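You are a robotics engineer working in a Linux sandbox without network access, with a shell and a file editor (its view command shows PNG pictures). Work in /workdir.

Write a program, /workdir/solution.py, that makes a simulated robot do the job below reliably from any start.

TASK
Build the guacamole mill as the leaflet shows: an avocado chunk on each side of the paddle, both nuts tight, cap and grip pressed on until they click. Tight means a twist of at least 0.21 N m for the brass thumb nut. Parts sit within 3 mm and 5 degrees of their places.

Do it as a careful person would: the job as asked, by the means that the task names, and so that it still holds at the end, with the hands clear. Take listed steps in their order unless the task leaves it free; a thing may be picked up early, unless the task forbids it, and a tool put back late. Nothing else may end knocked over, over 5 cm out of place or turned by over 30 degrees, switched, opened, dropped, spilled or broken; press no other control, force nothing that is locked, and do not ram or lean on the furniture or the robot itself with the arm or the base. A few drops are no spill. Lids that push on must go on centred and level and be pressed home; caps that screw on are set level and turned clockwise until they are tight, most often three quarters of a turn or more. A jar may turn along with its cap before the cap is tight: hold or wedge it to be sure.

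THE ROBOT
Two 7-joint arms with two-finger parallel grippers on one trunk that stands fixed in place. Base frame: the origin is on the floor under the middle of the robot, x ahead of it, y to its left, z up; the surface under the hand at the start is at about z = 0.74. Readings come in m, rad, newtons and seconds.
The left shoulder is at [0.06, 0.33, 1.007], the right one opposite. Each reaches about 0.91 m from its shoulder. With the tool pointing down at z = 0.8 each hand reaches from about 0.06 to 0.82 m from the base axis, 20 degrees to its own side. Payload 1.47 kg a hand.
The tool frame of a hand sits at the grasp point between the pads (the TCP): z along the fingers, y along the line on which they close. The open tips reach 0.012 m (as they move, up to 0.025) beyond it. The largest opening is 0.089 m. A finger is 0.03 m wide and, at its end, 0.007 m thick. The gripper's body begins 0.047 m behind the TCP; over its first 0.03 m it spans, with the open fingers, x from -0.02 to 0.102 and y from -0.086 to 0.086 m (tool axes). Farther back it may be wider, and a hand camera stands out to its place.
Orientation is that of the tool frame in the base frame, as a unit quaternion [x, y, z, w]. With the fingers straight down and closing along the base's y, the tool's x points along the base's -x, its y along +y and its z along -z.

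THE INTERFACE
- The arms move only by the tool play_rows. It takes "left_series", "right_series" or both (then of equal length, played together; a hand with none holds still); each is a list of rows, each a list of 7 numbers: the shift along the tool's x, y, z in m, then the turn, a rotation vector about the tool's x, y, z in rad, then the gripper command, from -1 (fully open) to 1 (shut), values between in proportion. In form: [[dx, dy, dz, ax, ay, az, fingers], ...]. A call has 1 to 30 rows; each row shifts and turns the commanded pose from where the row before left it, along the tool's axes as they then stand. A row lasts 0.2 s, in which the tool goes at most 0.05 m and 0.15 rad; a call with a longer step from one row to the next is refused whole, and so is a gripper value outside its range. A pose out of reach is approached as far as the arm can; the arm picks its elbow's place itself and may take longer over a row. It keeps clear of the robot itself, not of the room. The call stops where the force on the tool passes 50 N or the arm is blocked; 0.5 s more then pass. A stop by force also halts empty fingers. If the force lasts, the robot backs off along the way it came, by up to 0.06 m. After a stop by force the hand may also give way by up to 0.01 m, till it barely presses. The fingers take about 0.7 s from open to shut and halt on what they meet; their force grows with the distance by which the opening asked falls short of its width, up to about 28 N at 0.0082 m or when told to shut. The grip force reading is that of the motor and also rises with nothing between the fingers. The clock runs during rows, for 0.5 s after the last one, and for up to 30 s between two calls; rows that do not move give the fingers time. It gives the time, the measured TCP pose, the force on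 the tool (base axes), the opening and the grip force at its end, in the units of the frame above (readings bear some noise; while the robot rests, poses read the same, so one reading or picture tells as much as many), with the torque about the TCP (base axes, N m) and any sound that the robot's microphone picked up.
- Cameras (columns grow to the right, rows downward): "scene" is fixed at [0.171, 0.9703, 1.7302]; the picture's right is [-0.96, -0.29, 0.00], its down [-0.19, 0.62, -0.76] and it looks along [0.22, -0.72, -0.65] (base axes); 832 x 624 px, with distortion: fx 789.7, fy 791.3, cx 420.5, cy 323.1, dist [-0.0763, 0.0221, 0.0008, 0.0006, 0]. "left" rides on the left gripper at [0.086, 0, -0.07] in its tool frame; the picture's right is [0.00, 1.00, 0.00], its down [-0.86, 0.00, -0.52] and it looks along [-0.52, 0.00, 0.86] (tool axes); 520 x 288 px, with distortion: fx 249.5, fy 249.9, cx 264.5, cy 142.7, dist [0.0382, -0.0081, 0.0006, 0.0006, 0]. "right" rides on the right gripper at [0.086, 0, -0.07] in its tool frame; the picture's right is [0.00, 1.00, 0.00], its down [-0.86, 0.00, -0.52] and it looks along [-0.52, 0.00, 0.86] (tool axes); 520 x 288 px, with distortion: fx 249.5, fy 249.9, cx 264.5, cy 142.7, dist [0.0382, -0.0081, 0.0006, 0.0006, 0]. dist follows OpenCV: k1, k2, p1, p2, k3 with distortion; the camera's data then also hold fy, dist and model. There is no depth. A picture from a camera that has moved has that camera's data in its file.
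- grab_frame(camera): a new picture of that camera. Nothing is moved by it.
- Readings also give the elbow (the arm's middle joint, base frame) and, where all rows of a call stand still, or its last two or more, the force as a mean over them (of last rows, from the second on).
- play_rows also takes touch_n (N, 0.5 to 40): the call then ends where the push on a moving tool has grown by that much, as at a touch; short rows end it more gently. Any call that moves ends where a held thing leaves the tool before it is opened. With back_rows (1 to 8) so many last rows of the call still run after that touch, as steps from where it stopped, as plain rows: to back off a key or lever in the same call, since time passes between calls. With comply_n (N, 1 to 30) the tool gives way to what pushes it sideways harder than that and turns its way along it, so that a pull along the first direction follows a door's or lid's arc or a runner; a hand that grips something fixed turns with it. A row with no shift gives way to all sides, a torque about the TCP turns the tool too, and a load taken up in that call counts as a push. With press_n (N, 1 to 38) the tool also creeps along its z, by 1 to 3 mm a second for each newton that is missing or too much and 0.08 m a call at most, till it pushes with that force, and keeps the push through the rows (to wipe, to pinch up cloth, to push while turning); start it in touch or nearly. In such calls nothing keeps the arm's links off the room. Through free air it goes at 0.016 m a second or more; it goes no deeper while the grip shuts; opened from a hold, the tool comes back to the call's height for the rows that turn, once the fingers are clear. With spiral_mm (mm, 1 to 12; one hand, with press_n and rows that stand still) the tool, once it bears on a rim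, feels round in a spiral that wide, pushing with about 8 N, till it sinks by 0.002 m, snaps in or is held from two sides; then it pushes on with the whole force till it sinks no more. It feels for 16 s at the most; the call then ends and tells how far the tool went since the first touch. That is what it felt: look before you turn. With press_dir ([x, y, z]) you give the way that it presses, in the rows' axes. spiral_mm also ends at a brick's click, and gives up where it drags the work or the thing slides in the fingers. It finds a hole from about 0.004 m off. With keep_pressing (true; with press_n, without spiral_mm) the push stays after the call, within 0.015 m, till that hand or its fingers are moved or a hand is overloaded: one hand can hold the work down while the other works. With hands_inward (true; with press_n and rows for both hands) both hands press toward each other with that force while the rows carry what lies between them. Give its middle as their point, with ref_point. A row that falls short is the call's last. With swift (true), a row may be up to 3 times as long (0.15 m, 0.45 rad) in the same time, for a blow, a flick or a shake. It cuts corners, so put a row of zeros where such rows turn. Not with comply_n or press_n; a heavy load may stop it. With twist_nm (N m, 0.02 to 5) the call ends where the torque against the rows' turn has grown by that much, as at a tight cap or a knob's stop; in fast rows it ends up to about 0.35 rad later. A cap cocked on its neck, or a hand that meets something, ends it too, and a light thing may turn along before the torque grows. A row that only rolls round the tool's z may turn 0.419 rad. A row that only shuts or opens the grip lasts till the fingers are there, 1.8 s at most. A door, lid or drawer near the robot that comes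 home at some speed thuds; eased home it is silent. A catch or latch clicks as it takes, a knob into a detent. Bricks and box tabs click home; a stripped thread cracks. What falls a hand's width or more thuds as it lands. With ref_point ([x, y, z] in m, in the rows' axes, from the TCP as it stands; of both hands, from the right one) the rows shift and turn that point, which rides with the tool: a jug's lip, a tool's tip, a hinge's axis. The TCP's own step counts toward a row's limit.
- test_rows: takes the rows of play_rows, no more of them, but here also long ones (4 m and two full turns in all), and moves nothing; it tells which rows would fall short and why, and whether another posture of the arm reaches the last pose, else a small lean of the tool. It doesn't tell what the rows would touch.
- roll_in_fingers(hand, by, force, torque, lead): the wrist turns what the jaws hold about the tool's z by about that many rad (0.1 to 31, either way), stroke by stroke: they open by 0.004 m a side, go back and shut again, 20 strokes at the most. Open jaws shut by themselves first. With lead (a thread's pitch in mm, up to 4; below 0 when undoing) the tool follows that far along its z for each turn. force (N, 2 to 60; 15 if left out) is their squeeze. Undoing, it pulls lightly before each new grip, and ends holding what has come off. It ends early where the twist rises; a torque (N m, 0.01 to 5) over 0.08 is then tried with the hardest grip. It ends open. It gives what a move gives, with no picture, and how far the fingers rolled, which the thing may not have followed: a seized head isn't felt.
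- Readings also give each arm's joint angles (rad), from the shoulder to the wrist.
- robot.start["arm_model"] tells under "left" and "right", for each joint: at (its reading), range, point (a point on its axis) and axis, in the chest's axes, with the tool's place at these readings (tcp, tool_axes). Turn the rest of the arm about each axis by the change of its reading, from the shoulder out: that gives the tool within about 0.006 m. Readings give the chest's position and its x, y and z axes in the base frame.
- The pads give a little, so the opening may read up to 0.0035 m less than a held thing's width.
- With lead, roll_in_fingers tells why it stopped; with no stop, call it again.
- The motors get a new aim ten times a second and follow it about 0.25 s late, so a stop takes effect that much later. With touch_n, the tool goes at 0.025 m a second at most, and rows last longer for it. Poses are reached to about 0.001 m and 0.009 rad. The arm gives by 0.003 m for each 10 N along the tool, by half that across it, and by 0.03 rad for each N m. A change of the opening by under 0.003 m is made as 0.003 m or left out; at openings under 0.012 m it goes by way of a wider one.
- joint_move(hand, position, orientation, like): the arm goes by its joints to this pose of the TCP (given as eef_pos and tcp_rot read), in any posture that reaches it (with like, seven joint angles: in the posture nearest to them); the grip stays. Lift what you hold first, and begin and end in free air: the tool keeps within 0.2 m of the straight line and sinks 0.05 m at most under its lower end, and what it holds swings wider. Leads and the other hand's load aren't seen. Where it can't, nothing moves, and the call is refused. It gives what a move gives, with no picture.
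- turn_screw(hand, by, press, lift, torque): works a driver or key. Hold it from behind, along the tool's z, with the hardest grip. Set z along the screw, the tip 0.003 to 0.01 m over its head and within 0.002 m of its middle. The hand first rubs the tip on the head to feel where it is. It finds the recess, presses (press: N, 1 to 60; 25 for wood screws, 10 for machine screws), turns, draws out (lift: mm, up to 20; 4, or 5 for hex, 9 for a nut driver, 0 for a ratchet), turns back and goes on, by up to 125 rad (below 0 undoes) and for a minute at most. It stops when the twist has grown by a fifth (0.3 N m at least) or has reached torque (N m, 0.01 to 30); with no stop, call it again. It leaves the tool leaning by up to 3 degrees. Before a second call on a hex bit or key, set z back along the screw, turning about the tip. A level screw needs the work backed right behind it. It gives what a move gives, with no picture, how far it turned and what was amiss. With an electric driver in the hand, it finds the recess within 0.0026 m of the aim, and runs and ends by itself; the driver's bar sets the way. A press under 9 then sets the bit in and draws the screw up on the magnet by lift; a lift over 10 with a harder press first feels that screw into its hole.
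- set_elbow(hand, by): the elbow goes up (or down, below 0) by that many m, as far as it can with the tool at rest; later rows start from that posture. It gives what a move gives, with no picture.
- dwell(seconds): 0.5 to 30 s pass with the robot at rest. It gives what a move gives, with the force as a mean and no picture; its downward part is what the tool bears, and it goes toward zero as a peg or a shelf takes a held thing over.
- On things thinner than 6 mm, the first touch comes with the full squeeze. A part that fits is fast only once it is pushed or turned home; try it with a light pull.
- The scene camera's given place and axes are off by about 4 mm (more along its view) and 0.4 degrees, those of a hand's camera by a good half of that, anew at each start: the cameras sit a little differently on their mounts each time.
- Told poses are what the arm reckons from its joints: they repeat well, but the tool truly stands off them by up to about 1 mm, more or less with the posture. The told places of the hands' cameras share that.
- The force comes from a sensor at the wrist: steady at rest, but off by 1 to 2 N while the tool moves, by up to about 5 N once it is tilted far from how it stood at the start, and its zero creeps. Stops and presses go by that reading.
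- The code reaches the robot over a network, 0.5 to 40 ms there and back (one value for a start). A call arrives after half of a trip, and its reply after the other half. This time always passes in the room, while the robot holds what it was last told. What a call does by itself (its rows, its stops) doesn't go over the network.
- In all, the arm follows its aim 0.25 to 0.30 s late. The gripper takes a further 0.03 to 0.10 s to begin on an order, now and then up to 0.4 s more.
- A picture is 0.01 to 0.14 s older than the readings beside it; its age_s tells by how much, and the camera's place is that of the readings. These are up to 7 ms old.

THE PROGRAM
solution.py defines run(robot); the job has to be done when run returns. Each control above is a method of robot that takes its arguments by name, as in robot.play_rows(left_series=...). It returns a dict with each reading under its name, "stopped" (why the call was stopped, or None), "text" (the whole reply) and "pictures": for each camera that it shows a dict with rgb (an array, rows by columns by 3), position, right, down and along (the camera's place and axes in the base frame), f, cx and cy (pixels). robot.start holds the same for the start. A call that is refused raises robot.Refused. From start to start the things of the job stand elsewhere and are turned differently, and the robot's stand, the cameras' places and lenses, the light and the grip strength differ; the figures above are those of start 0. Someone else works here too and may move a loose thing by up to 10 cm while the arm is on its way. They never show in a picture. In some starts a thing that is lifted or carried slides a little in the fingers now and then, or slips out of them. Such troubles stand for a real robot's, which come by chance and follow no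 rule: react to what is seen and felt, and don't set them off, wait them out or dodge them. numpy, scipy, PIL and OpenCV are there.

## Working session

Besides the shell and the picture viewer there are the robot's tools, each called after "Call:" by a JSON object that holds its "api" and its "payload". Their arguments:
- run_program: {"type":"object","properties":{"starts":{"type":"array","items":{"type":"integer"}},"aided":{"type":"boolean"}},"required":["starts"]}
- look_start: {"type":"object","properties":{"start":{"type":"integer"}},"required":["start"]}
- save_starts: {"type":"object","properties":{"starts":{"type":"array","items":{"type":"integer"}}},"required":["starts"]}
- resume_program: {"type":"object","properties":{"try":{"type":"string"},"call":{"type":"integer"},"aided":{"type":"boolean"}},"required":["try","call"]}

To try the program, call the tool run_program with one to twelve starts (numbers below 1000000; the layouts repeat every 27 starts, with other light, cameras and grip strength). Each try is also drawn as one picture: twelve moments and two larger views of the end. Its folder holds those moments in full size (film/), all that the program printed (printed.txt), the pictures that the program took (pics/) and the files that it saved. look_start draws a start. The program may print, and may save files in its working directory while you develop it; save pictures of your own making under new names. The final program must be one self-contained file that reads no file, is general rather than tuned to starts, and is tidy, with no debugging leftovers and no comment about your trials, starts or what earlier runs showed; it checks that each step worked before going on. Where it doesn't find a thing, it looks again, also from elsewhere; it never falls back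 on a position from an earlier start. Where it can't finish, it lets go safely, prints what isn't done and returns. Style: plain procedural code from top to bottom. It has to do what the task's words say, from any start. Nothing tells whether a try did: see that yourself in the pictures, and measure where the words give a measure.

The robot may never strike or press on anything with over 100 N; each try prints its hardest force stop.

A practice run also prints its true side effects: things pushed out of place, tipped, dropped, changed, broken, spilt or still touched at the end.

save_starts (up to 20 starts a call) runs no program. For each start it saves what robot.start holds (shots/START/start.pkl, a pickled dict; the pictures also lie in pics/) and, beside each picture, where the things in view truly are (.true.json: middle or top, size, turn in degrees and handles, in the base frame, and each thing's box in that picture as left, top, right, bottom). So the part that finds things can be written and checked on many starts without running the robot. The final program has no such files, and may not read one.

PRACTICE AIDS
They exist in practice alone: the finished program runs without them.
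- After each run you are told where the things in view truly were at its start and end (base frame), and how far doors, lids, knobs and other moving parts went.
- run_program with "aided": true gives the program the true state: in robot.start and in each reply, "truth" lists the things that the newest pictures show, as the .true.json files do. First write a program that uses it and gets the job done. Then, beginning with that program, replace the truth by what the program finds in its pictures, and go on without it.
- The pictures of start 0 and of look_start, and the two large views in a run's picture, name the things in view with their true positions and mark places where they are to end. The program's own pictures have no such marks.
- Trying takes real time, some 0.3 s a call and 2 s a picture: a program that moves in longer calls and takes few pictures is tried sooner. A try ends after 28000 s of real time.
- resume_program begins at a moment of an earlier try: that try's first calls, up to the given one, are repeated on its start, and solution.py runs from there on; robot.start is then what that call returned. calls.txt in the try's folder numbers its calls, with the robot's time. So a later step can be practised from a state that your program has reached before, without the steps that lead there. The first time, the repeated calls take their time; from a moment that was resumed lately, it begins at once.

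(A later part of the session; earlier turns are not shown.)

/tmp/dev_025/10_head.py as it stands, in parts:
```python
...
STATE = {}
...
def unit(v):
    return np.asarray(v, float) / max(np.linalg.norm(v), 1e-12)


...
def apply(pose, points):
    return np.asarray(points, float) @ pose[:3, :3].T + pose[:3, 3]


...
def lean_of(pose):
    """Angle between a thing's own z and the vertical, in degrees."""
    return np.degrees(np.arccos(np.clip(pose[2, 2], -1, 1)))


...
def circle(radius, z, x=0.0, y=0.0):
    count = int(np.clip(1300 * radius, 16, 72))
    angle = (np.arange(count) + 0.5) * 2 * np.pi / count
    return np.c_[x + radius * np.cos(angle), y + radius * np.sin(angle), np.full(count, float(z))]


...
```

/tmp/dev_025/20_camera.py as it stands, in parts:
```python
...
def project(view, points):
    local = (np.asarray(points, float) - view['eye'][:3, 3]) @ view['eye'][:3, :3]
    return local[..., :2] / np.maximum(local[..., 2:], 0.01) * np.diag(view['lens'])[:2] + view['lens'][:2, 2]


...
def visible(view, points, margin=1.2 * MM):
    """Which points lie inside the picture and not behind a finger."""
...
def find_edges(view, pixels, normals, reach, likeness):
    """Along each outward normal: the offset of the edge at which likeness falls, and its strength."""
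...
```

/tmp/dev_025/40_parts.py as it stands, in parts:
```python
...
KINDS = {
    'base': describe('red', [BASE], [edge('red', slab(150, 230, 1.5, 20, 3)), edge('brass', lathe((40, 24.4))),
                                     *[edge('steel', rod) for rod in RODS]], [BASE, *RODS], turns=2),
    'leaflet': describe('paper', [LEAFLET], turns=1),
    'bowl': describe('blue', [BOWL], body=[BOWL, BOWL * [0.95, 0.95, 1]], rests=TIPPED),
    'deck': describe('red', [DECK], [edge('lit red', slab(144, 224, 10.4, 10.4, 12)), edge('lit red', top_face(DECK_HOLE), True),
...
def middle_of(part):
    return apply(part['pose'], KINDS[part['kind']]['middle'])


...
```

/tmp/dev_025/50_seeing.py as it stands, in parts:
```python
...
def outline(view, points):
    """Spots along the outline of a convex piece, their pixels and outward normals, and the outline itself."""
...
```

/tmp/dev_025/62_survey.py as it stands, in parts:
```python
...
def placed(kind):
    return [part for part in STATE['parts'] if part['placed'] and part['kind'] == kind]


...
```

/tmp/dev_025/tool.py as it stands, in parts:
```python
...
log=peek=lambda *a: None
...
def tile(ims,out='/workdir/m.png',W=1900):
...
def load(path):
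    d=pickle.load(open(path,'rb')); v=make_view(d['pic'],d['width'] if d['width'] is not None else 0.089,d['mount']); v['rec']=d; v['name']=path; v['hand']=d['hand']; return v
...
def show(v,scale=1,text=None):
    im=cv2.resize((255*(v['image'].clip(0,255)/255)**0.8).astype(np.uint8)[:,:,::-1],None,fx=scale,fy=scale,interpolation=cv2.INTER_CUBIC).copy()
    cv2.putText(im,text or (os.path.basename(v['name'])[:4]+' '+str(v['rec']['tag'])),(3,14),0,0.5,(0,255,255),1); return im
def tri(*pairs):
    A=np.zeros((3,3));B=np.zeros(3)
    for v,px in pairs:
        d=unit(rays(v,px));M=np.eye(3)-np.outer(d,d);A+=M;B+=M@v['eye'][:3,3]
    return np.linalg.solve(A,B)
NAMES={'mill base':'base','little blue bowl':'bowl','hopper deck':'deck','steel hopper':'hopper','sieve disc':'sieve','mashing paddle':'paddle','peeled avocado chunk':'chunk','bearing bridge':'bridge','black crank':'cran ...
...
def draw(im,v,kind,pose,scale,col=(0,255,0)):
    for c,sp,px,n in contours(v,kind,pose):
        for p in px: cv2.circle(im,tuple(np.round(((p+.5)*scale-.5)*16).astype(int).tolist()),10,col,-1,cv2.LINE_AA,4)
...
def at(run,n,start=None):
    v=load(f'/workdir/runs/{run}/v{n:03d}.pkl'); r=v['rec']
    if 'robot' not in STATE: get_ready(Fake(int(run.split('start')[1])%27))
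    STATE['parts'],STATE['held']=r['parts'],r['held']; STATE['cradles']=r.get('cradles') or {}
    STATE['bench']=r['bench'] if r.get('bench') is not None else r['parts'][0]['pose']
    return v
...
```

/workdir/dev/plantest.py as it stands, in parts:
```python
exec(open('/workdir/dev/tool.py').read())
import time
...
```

View /workdir/m.png

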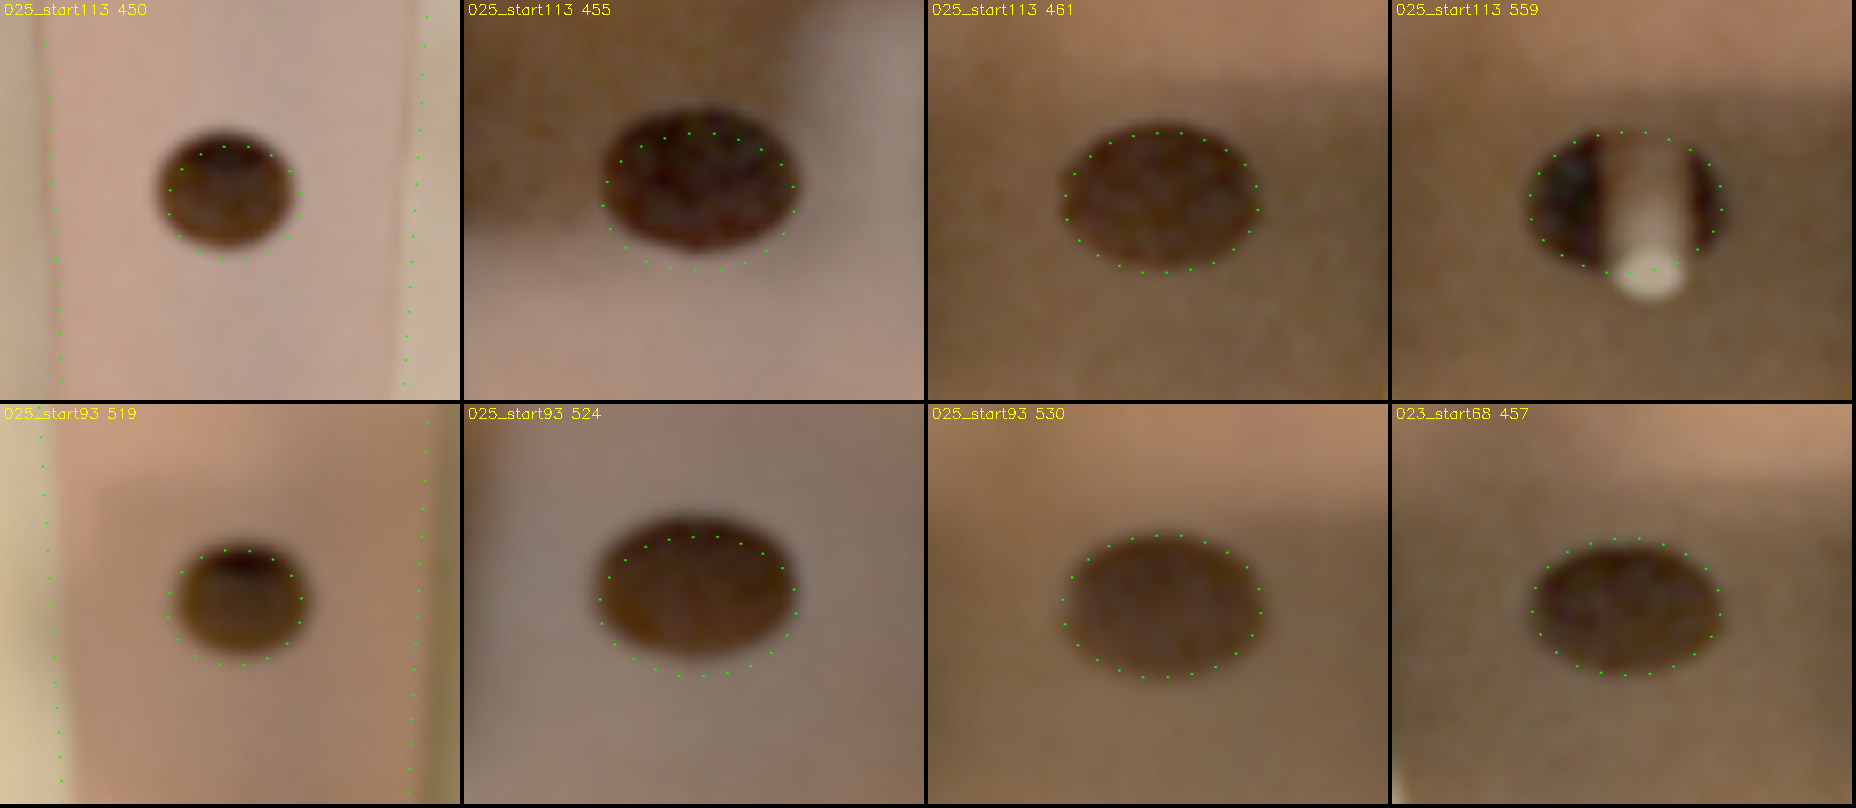

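```bash
cd /workdir; cat > /tmp/a4.py <<'E'
exec(open('/workdir/dev/tool.py').read())
import re,sys
def hole_px(v,c,R):
    # centre of dark ellipse near c
    p=project(v,c); ring=circle(R,c[2],c[0],c[1])
    off=np.zeros(2)
    like=np.log(v['image'].mean(2)+6)*-1
    for reach in (6,4,2,2):
        sp,px,n,_=outline(v,ring); o,s=find_edges(v,px+off,n,reach,like)
        w=(s>0.08)*1.0
        A=np.c_[n,np.ones(len(n))]*w[:,None]; x=np.linalg.lstsq(A,o*w,rcond=None)[0]; off+=x[:2]
    return p+off,x[2]
for run in sys.argv[1:]:
    L=open(f'runs/{run}/log.txt').read().split('\n'); looks=[]; groups=[]
    for l in L:
        m=re.search(r'#(\d+) look (\w+)',l)
        if m: looks.append((int(m[1]),m[2]))
        m=re.search(r'hover (bridge|long spacer|short spacer|nut|sieve) ',l)
        if m: groups.append([m[1],len(looks)-1])
    for kind,i in groups:
        ns=[n for n,h in looks[max(i-3,0):i+2]]; V=[at(run,n) for n in ns]
        v=at(run,looks[i][0]); P=min([p for p in STATE['parts'] if p['kind']==kind and not p['placed']],key=lambda p:np.linalg.norm(middle_of(p)[:2]-v['tool'][:2,3]))
        if lean_of(P['pose'])>5 or V[-1]['rec']['held'] is None: continue
        c=apply(P['pose'],Z*KINDS[kind]['height']); R=0.0055 if kind=='bridge' else 0.0046
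        V=[w for w in V if w['hand']==v['hand'] and visible(w,c[None])[0] and np.linalg.norm(w['eye'][:3,3]-c)<0.31 and (w['rec']['held'] is None or w is V[-1])]
        if len(V)<3: continue
        H=[hole_px(w,c,R) for w in V]; q=tri(*[(w,h[0]) for w,h in zip(V,H)])
        T=[t for t in v['rec']['truth'] if NAMES.get(t['name'])==kind]; t=min(T,key=lambda t:np.linalg.norm(np.array(t['centre'])-c))
        print(run,v['hand'][0],kind,looks[i][0],'dz %.1f'%((q[2]-c[2])*1000),'truth-tri',((np.array(t['centre'])-q)[:2]*1000).round(1),'angles',[int(np.degrees(np.arccos(unit(w['eye'][:3,3]-c)[2]))) for w in V],'res',[np.linalg.norm(project(w,q)-h[0]).round(1) for w,h in zip(V,H)].__repr__().replace('np.float64',''),'grow',np.round([h[1] for h in H],1))
E
python3 /tmp/a4.py 025_start113 025_start93 023_start65 023_start68 023_start57 024_start81 024_start82 024_start86 024_start88 024_start92 2>&1 | cut -c1-190
```

```text
025_start113 r long spacer 29 dz -2.3 truth-tri [ 1.2 -0.4] angles [0, 32, 49] res [(0.7), (0.3), (1.2)] grow [0.4 0.1 0.7]
025_start113 r long spacer 60 dz -2.1 truth-tri [ 1.3 -0.1] angles [0, 32, 49] res [(0.4), (0.8), (0.6)] grow [0.5 0.1 0.7]
025_start113 r long spacer 108 dz -1.8 truth-tri [ 1.1 -0.4] angles [0, 32, 49] res [(0.5), (0.8), (0.7)] grow [ 0.5 -0.   0.7]
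025_start113 r bridge 168 dz -1.7 truth-tri [1.4 0.5] angles [28, 0, 11, 19] res [(0.6), (1.1), (1.0), (1.8)] grow [ 0.4 -0.7  0.8  1.1]
025_start113 l sieve 269 dz -0.4 truth-tri [-0.8 -0.5] angles [20, 0, 30, 45] res [(0.9), (0.9), (0.2), (0.7)] grow [-0.4  1.3 -0.4 -0.3]
025_start113 r short spacer 396 dz -1.7 truth-tri [ 0.9 -0.8] angles [0, 32, 48] res [(1.1), (0.6), (1.4)] grow [-0.7 -0.   0.8]
025_start113 r short spacer 422 dz -1.6 truth-tri [1.3 0.4] angles [0, 43, 63] res [(0.4), (0.6), (0.3)] grow [ 0.3 -0.1  0.5]
025_start113 r bridge 450 dz -4.9 truth-tri [ 1.4 -1.7] angles [0, 30, 46] res [(0.1), (0.7), (0.9)] grow [-0.9  0.5  0.7]
025_start113 r bridge 580 dz -4.9 truth-tri [ 1.7 -2.6] angles [0, 30, 46] res [(0.1), (0.8), (1.0)] grow [-0.6  0.5  0.7]
025_start113 r bridge 712 dz -3.8 truth-tri [ 1.9 -2. ] angles [0, 40, 60] res [(0.2), (0.8), (0.7)] grow [-0.7  0.5  0.5]
025_start113 r bridge 908 dz -6.8 truth-tri [ 1.6 -2.1] angles [0, 19, 28] res [(0.4), (1.0), (0.8)] grow [-1.   0.4  0.2]
025_start113 r bridge 1065 dz -5.0 truth-tri [ 1.9 -2.8] angles [0, 30, 46] res [(0.3), (0.7), (0.6)] grow [-0.9  0.5  0.6]
025_start113 r bridge 1208 dz -3.9 truth-tri [ 2.  -1.9] angles [0, 40, 60] res [(0.6), (0.7), (1.3)] grow [-1.2  0.5  0.5]
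025_start113 r bridge 1240 dz -7.4 truth-tri [ 1.6 -3. ] angles [0, 19, 28] res [(0.3), (0.7), (0.9)] grow [-1.1  0.2  0.3]
025_start93 r long spacer 29 dz 0.4 truth-tri [0.1 0.7] angles [0, 32, 49] res [(0.3), (0.4), (1.0)] grow [0.5 0.3 1.1]
025_start93 r long spacer 57 dz -1.3 truth-tri [0.8 0.4] angles [0, 32, 50] res [(0.5), (0.3), (0.3)] grow [ 0.3 -0.2  0.7]
025_start93 r bridge 114 dz 1.1 truth-tri [ 0.6 -0.7] angles [29, 0, 44, 60] res [(3.2), (0.6), (1.0), (2.3)] grow [ 0.4 -0.8 -0.  -0.1]
025_start93 l sieve 342 dz -1.9 truth-tri [1.  0.6] angles [0, 31, 46] res [(0.2), (0.3), (0.2)] grow [ 1.3 -0.3 -0.5]
025_start93 r short spacer 460 dz -0.5 truth-tri [0.5 0.7] angles [0, 32, 49] res [(0.4), (0.5), (0.7)] grow [-2.2  0.   0.7]
025_start93 r bridge 519 dz -1.3 truth-tri [ 0.8 -0.1] angles [0, 30, 46] res [(1.6), (1.4), (2.0)] grow [-1.4  0.2  0.7]
025_start93 r nut 569 dz -0.4 truth-tri [0.7 0.9] angles [0, 36, 30, 46] res [(0.1), (0.3), (0.6), (0.7)] grow [-0.4 -0.2 -0.3  0.1]
025_start93 r nut 605 dz -0.5 truth-tri [0.8 0.7] angles [0, 36, 30, 46] res [(0.8), (0.5), (0.4), (0.2)] grow [-0.3 -0.6 -0.2 -0.4]
023_start65 r long spacer 27 dz -0.7 truth-tri [-0.6  0.5] angles [0, 32, 48] res [(0.2), (0.1), (0.4)] grow [ 0.4 -0.   0.3]
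023_start65 r long spacer 56 dz -0.3 truth-tri [-0.9 -0.9] angles [0, 32, 48] res [(0.1), (0.1), (0.2)] grow [ 0.1 -0.   0.7]
023_start65 l sieve 201 dz -1.3 truth-tri [-0.   0.6] angles [0, 31, 46] res [(0.2), (0.3), (0.5)] grow [ 1.2 -0.1 -0.3]
023_start65 r short spacer 321 dz -0.4 truth-tri [-1.2  0.2] angles [0, 32, 48] res [(0.0), (0.2), (0.4)] grow [-0.1 -0.1  0.5]
023_start65 r short spacer 348 dz -0.4 truth-tri [-1.  -0.6] angles [0, 32, 48] res [(0.5), (0.4), (0.4)] grow [-0.2 -0.1  0.4]
023_start65 r bridge 389 dz 3.9 truth-tri [-0.6 -3.3] angles [0, 0, 22] res [(0.4), (0.4), (1.1)] grow [-1.1 -1.2  0.6]
023_start65 l bridge 414 dz -1.9 truth-tri [-0.4 -0.9] angles [0, 31, 46] res [(0.8), (0.7), (1.4)] grow [-0.4  0.5  0.7]
023_start65 r nut 452 dz 0.7 truth-tri [-1.2 -0.9] angles [0, 30, 44] res [(0.2), (0.5), (0.5)] grow [-0.6 -0.6 -0.3]
023_start65 r nut 504 dz -1.1 truth-tri [ 0.1 -0.8] angles [0, 30, 45] res [(0.1), (0.3), (0.3)] grow [-0.3 -0.5 -0.2]
023_start68 r long spacer 28 dz -0.5 truth-tri [ 0.4 -0.7] angles [1, 31, 48] res [(0.1), (0.9), (1.5)] grow [ 0.4 -0.   0.9]
023_start68 l sieve 178 dz -1.5 truth-tri [ 0.3 -0.2] angles [0, 31, 47] res [(0.1), (0.4), (0.8)] grow [ 1.2 -0.4 -0.2]
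023_start68 r short spacer 294 dz -0.3 truth-tri [ 0.  -0.3] angles [0, 31, 48] res [(0.2), (0.3), (0.1)] grow [ 0.1 -0.   0.6]
023_start68 r short spacer 320 dz -0.2 truth-tri [-0.1 -0.2] angles [1, 31, 48] res [(0.4), (0.4), (1.2)] grow [-0.2 -0.   0.6]
023_start68 r bridge 409 dz 2.7 truth-tri [ 0.2 -0.4] angles [0, 0, 25] res [(0.9), (1.0), (0.3)] grow [-0.7  0.4 -0.4]
023_start68 r bridge 447 dz -3.3 truth-tri [ 0.8 -1.5] angles [0, 30, 45] res [(0.3), (0.5), (0.2)] grow [-0.4  0.1  0.1]
023_start68 r bridge 562 dz -2.9 truth-tri [ 0.3 -1.1] angles [0, 30, 45] res [(0.0), (0.4), (0.6)] grow [-0.2  0.1  0. ]
023_start68 r nut 607 dz -1.4 truth-tri [ 0.1 -0.9] angles [0, 30, 45] res [(0.2), (0.7), (0.6)] grow [-0.9 -0.1 -0. ]
023_start68 r nut 673 dz -0.6 truth-tri [ 0.3 -0.9] angles [3, 30, 45] res [(0.1), (0.5), (0.5)] grow [ 0.  -0.3  0.1]
023_start57 r long spacer 29 dz 0.3 truth-tri [0.5 0.5] angles [0, 33, 50] res [(1.0), (3.3), (4.2)] grow [0.6 0.7 1. ]
023_start57 l sieve 185 dz -1.5 truth-tri [0.2 0.9] angles [0, 31, 46] res [(0.3), (0.3), (0.5)] grow [ 1.2 -0.4 -0.2]
023_start57 r short spacer 302 dz -0.8 truth-tri [-1.   0.6] angles [0, 33, 49] res [(1.1), (0.4), (1.7)] grow [-0.1 -0.   0. ]
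```

```bash
cd /workdir; sed -n '379,406p' runs/025_start113/log.txt | sed 's/array(//g; s/stopped in row.*//; s/  */ /g' | cut -c1-150; python3 - <<'E'
import pickle,glob
for run,name,rng in (('025_start113','sieve disc',(240,275)),('025_start84','mill base',(20,180))):
    for f in sorted(glob.glob(f'runs/{run}/v*.pkl')):
        n=int(f[-7:-4]) if f[-8]=='v' else 9999
        if rng[0]<=n<=rng[1]:
            d=pickle.load(open(f,'rb')); print(n,d['hand'],[(t['centre'],t['yaw']) for t in d['truth'] if t['name']==name])
E
sed -n '86,175p' runs/025_start84/log.txt | sed 's/array(//g; s/stopped in row.*//; s/  */ /g; s/ T \[.*\] w/ w/' | cut -c1-130 | head -75
```

```text
 399.5 ===== sieve checkpoint 244 real 66099
 401.0 #245 play l [ 0.4256 -0.0496 1.0086] F [0.5, -0.1, 0.4] T [0.01, 0.09, -0.01] w 0.0128 0.1 
 405.1 #246 join l [0.3137 0.1922 1.0043] F [-0.4, -0.3, -0.5] T [-0.02, -0.06, 0.01] w 0.0128 0.1 
 406.7 #247 play l [0.3137 0.1917 0.8788] F [-0.5, -0.4, -0.5] T [0.0, -0.07, 0.02] w 0.0128 0.0 
 406.7 #248 look left
 406.7 close look sieve [(0.78, [0.3146, 0.1554, 0.7531]), 0)]
 406.7 plan left 2.65 0.044 tool lean 0
 416.5 #249 join l [0.3149 0.1554 0.8431] F [-0.4, 0.0, 0.1] T [-0.01, -0.06, -0.02] w 0.0128 0.0 
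 417.7 #250 play l [0.3148 0.1555 0.843 ] F [-0.7, -0.1, 0.0] T [0.0, -0.1, -0.02] w 0.044 0.0 
 417.7 #251 look left
 417.7 hover sieve 0.85 [-0. -0.0002 -0.0001] 0
 418.7 #252 play l [0.3144 0.1554 0.8272] F [-0.8, 0.1, 0.1] T [-0.02, -0.12, -0.02] w 0.044 0.1 
 420.7 #253 play l {'touch_n': 4} [0.3149 0.1548 0.8018] F [-0.5, 0.0, -0.1] T [-0.01, -0.08, -0.02] w 0.044 0.1 
 422.7 #254 play l {'touch_n': 4} [0.3146 0.1549 0.7814] F [-0.7, 0.1, -0.1] T [-0.02, -0.1, -0.02] w 0.044 0.1 
 423.9 #255 play l [0.3146 0.155 0.7814] F [-0.6, 0.0, -0.2] T [0.0, -0.09, -0.03] w 0.0 22.7 
 425.1 #256 play l [0.3146 0.1549 0.7814] F [-0.6, -0.2, 0.1] T [0.03, -0.09, -0.02] w 0.044 0.1 
 425.1 SETBACK the fingers did not close on the sieve as they should
 425.1 #257 look right
 425.1 #258 look left
 425.1 ===== sieve checkpoint 258 real 66150
 426.3 #259 play l [0.3141 0.1552 0.8317] F [-0.7, -0.3, -0.2] T [0.03, -0.11, -0.03] w 0.044 0.2 
 429.3 #260 join l [0.3143 0.1922 0.8792] F [-0.7, -0.3, -0.6] T [-0.03, -0.09, 0.03] w 0.044 0.0 
 429.3 #261 look left
 429.3 close look sieve [(0.64, [0.3384, 0.2311, 0.7535]), 0)]
 430.8 #262 join l [0.3198 0.2635 0.8796] F [-0.3, -0.5, -0.1] T [0.04, -0.05, 0.02] w 0.044 0.0 
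 430.8 #263 look left
 430.8 close look sieve [(0.81, [0.3383, 0.2312, 0.7534]), 0)]
 430.8 plan left 3.65 0.044 tool lean 0
244 left [([0.315, 0.155, 0.761], -90.0)]
248 left [([0.315, 0.155, 0.761], -90.0)]
251 left [([0.315, 0.155, 0.761], -90.0)]
257 right [([0.338, 0.231, 0.761], -88.0)]
258 left [([0.338, 0.231, 0.761], -88.0)]
261 left [([0.338, 0.231, 0.761], -88.0)]
263 left [([0.338, 0.231, 0.761], -88.0)]
266 left [([0.338, 0.231, 0.761], -88.0)]
269 left [([0.338, 0.231, 0.761], -88.0)]
274 left [([0.338, 0.231, 0.761], -88.0)]
21 right [([0.565, -0.05, 0.852], -90.0)]
25 right [([0.565, -0.05, 0.852], -90.0)]
30 right [([0.565, -0.05, 0.852], -90.0)]
35 right [([0.565, -0.05, 0.852], -90.0)]
40 right [([0.565, -0.05, 0.852], -90.0)]
52 right [([0.565, -0.05, 0.852], -90.0)]
56 right [([0.565, -0.05, 0.852], -90.0)]
59 right [([0.565, -0.05, 0.852], -90.0)]
64 right [([0.565, -0.05, 0.852], -90.0)]
69 right [([0.565, -0.05, 0.852], -90.0)]
70 right [([0.565, -0.05, 0.852], -90.0)]
71 left [([0.565, -0.05, 0.852], -90.0)]
72 right [([0.565, -0.05, 0.852], -90.0)]
81 right [([0.565, -0.05, 0.852], -90.0)]
85 right [([0.565, -0.05, 0.852], -90.0)]
90 right [([0.565, -0.05, 0.852], -90.0)]
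95 right [([0.565, -0.05, 0.852], -90.0)]
100 right [([0.595, -0.023, 0.852], -72.0)]
104 right [([0.595, -0.023, 0.852], -72.0)]
128 right [([0.596, -0.023, 0.852], -73.0)]
129 left [([0.596, -0.023, 0.852], -73.0)]
131 right [([0.596, -0.023, 0.852], -73.0)]
140 right [([0.596, -0.023, 0.852], -73.0)]
144 right [([0.596, -0.023, 0.852], -73.0)]
149 right [([0.596, -0.023, 0.852], -73.0)]
154 right [([0.596, -0.023, 0.852], -73.0)]
159 right [([0.557, 0.084, 0.887], -82.0)]
160 right [([0.557, 0.084, 0.887], -82.0)]
161 left [([0.557, 0.084, 0.887], -82.0)]
162 right [([0.557, 0.084, 0.887], -82.0)]
172 right [([0.561, 0.039, 0.852], -83.0)]
176 right [([0.561, 0.039, 0.852], -83.0)]
 89.9 measure long spacer 0.72 [ 0.5656 -0.141 0.7738] [-0.0002 0.0009 -0. ] 14.9
 89.9 off long spacer 0.0009 0.0
 89.9 ===== long spacer checkpoint 52 real 65321
 91.6 #53 play r [ 0.5273 -0.0492 0.9871] F [-0.1, -0.1, 0.2] w 0.0276 0.1 
 93.3 #54 join r [ 0.3767 -0.4864 0.9878] F [0.1, 0.1, 0.2] w 0.0276 0.0 
 94.8 #55 play r [ 0.3779 -0.4858 0.8622] F [0.1, -0.3, 0.0] w 0.0276 0.1 
 94.8 #56 look right
 94.8 close look long spacer [(0.89, [ 0.396 , -0.5182, 0.7494]), 91)]
 94.8 plan right 5.13 0.041999999999999996 tool lean 14
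 97.5 #57 join r [ 0.3966 -0.5053 0.8299] F [0.2, -0.2, 0.0] w 0.0276 0.0 
 98.4 #58 play r [ 0.3963 -0.5051 0.8298] F [0.1, 0.0, -0.1] w 0.0416 0.0 
 98.4 #59 look right
 98.4 hover long spacer 0.88 [ 0.0001 -0.0006 -0.0004] 90
 99.4 #60 play r [ 0.3965 -0.505 0.8139] F [-0.1, -0.1, 0.0] w 0.0416 0.0 
 101.3 #61 play r {'touch_n': 4} [ 0.3961 -0.5056 0.7889] F [0.0, -0.1, 0.1] w 0.0416 0.0 
 103.2 #62 play r {'touch_n': 4} [ 0.3961 -0.5059 0.7689] F [-0.2, -0.1, 0.1] w 0.0416 0.0 
 104.4 #63 play r [ 0.3961 -0.5059 0.7689] F [-0.1, -0.2, 0.1] w 0.0185 25.0 
 104.4 #64 look right
 104.4 in hand 0.7 [-0.0005 0.0002 -0.0002] [ 0.0197 0.014 -0.1193]
 105.7 #65 play r [ 0.3959 -0.5063 0.7807] F [-0.1, -0.1, -0.4] w 0.0185 25.0 
 107.1 #66 play r [ 0.3962 -0.5059 0.829 ] F [-0.2, -0.1, -0.1] w 0.0185 24.9 
 109.4 #67 play r [ 0.3953 -0.5062 0.9288] F [0.0, -0.1, -0.6] w 0.0185 24.7 
 113.5 #68 join r [0.5481 0.0522 1.0194] F [-0.1, -0.4, 0.0] w 0.0185 24.9 
 113.5 #69 look right
 113.5 in hand 0.18 [-0.0001 -0. 0.0004] [-0.0273 0.2329 -0.0014]
 113.5 in hand 0.24 [-0.0038 0. 0.0024] [-0.0672 5.3521 0.032 ]
 113.5 SETBACK the long spacer does not sit in the fingers as it should
 113.5 #70 look right
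 113.5 #71 look left
 113.5 #72 look right
 113.5 in hand 0.16 [-0.0001 -0. 0.0001] [-0.0003 0.2525 0.0028]
 113.5 in hand 0.23 [-0.0036 0. 0.0021] [-0.0635 5.0397 0.0345]
 118.5 #73 join r [ 0.3962 -0.506 0.9292] F [-0.1, -0.1, -0.3] w 0.0185 25.0 
 119.9 #74 play r [ 0.3962 -0.5053 0.8294] F [-0.1, 0.1, 0.2] w 0.0185 25.0 
 121.4 #75 play r [ 0.3965 -0.5065 0.7941] F [-0.1, -0.1, 0.0] w 0.0185 25.2 
 123.9 #76 play r {'touch_n': 4} [ 0.3962 -0.5067 0.7705] F [0.0, -0.4, 0.4] w 0.0185 24.8 
 124.8 #77 play r [ 0.3961 -0.5067 0.7704] F [0.0, -0.1, 0.2] w 0.0276 0.1 
 126.4 #78 play r [ 0.3965 -0.5066 0.791 ] F [-0.1, -0.1, 0.1] w 0.0276 0.0 
 127.5 #79 play r [ 0.3964 -0.5063 0.8304] F [-0.1, -0.1, 0.0] w 0.0276 0.1 
 127.5 ===== long spacer checkpoint 79 real 65418
 129.2 #80 join r [ 0.3767 -0.4875 0.8627] F [0.0, -0.2, 0.1] w 0.0276 0.0 
 129.2 #81 look right
 129.2 close look long spacer [(0.88, [ 0.3958, -0.5182, 0.7493]), 90)]
 129.2 plan right 6.1 0.041999999999999996 tool lean 15
 132.6 #82 play r [ 0.3763 -0.4863 0.987 ] F [-0.1, -0.2, -0.1] w 0.0276 0.0 
 135.0 #83 join r [ 0.5287 -0.0519 0.9868] F [0.0, 0.0, 0.3] w 0.0276 0.2 
 137.1 #84 play r [ 0.5285 -0.0498 0.8877] F [0.0, -0.5, 0.4] w 0.0276 0.1 
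 137.1 #85 look right
 137.1 measure base 0.98 [ 0.5654 -0.0498 0.7518] [-0.0001 0. -0. ] -0.1
 139.0 #86 play r [ 0.5274 -0.0495 0.9879] F [-0.1, 0.1, 0.3] w 0.0276 0.0 
 141.6 #87 join r [ 0.3962 -0.5041 0.9795] F [0.0, -0.2, 0.0] w 0.0276 0.0 
 144.1 #88 play r [ 0.3967 -0.5058 0.8302] F [-0.1, -0.2, 0.0] w 0.0276 0.1 
 145.0 #89 play r [ 0.3967 -0.5058 0.8302] F [-0.2, -0.2, -0.1] w 0.0416 0.0 
 145.0 #90 look right
 145.0 hover long spacer 0.87 [-0.0002 -0.0003 0. ] 90
 146.0 #91 play r [ 0.3957 -0.5052 0.8149] F [0.2, 0.0, 0.5] w 0.0416 0.1 
 147.9 #92 play r {'touch_n': 4} [ 0.3957 -0.5056 0.7893] F [0.0, -0.5, 0.0] w 0.0416 0.0 
 149.9 #93 play r {'touch_n': 4} [ 0.3959 -0.5063 0.7691] F [0.0, -0.2, -0.1] w 0.0416 0.0 
 151.0 #94 play r [ 0.3958 -0.5063 0.769 ] F [-0.1, -0.1, 0.1] w 0.0187 24.8 
 151.0 #95 look right
 151.0 in hand 0.72 [-0.0008 0.0001 -0.0002] [ 0.0115 -0.1046 -0.0322]
 152.4 #96 play r [ 0.3961 -0.5062 0.781 ] F [0.0, -0.2, -0.1] w 0.0187 24.9 
 153.7 #97 play r [ 0.3959 -0.506 0.8288] F [0.0, 0.1, -0.2] w 0.0187 24.6 
 155.1 #98 play r [ 0.3958 -0.506 0.8544] F [-0.2, -0.3, -0.1] w 0.0185 25.4 
 159.3 #99 join r [0.5517 0.056 1.0199] F [-0.2, -0.5, -0.2] w 0.0185 25.1 
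 159.3 #100 look right
 159.3 in hand 0.19 [-0.0002 -0.0001 -0.0003] [ 0.0257 0.3442 -0.0125]
 159.3 in hand 0.32 [-0.0036 -0.0002 0.0024] [-0.122 5.5656 0.0217]
 160.5 #101 play r [0.5519 0.0557 1.044 ] F [-0.2, -0.7, -0.6] w 0.0185 25.2 
 161.7 #102 join r [0.5477 0.0522 1.0403] F [-0.1, -0.4, -0.2] w 0.0185 25.2 
 162.6 #103 play r [0.5475 0.0519 1.0153] F [-0.2, -0.5, -0.1] w 0.0185 25.0 
 162.6 #104 look right
 162.6 in hand 0.25 [-0.0002 -0.0001 0.0001] [-0.0988 0.306 0.0085]
 162.6 in hand 0.25 [-0.0002 -0. 0.0002] [-0.1038 0.5569 0.0197]
 163.7 #105 play r [0.5479 0.052 1.0072] F [-0.2, -0.5, -0.1] w 0.0185 24.6 
```

```bash
cd /workdir; cat > /tmp/a5.py <<'E'
exec(open('/workdir/dev/tool.py').read())
import re
def overs(run):
    L=open(f'runs/{run}/log.txt').read().split('\n'); out=[]; n=None; sb=False
    for i,l in enumerate(L):
        m=re.search(r'#(\d+) look (\w+)',l)
        if m and i+2<len(L) and 'in hand' in L[i+1] and 'in hand' in L[i+2]:
            rest=' '.join(L[i+3:i+7])
            if ' line ' in rest: out.append(int(m[1]))
    return out
if __name__=='__main__':
    ims=[]
    for n in overs('025_start93'):
        v=at('025_start93',n); im=show(v,0.88)
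        p=(placed('bridge') or placed('deck') or placed('base'))[0]
        draw(im,v,p['kind'],p['pose'],0.88); ims.append(im)
    tile(ims)
E
python3 /tmp/a5.py
```

```text
(no output)
```

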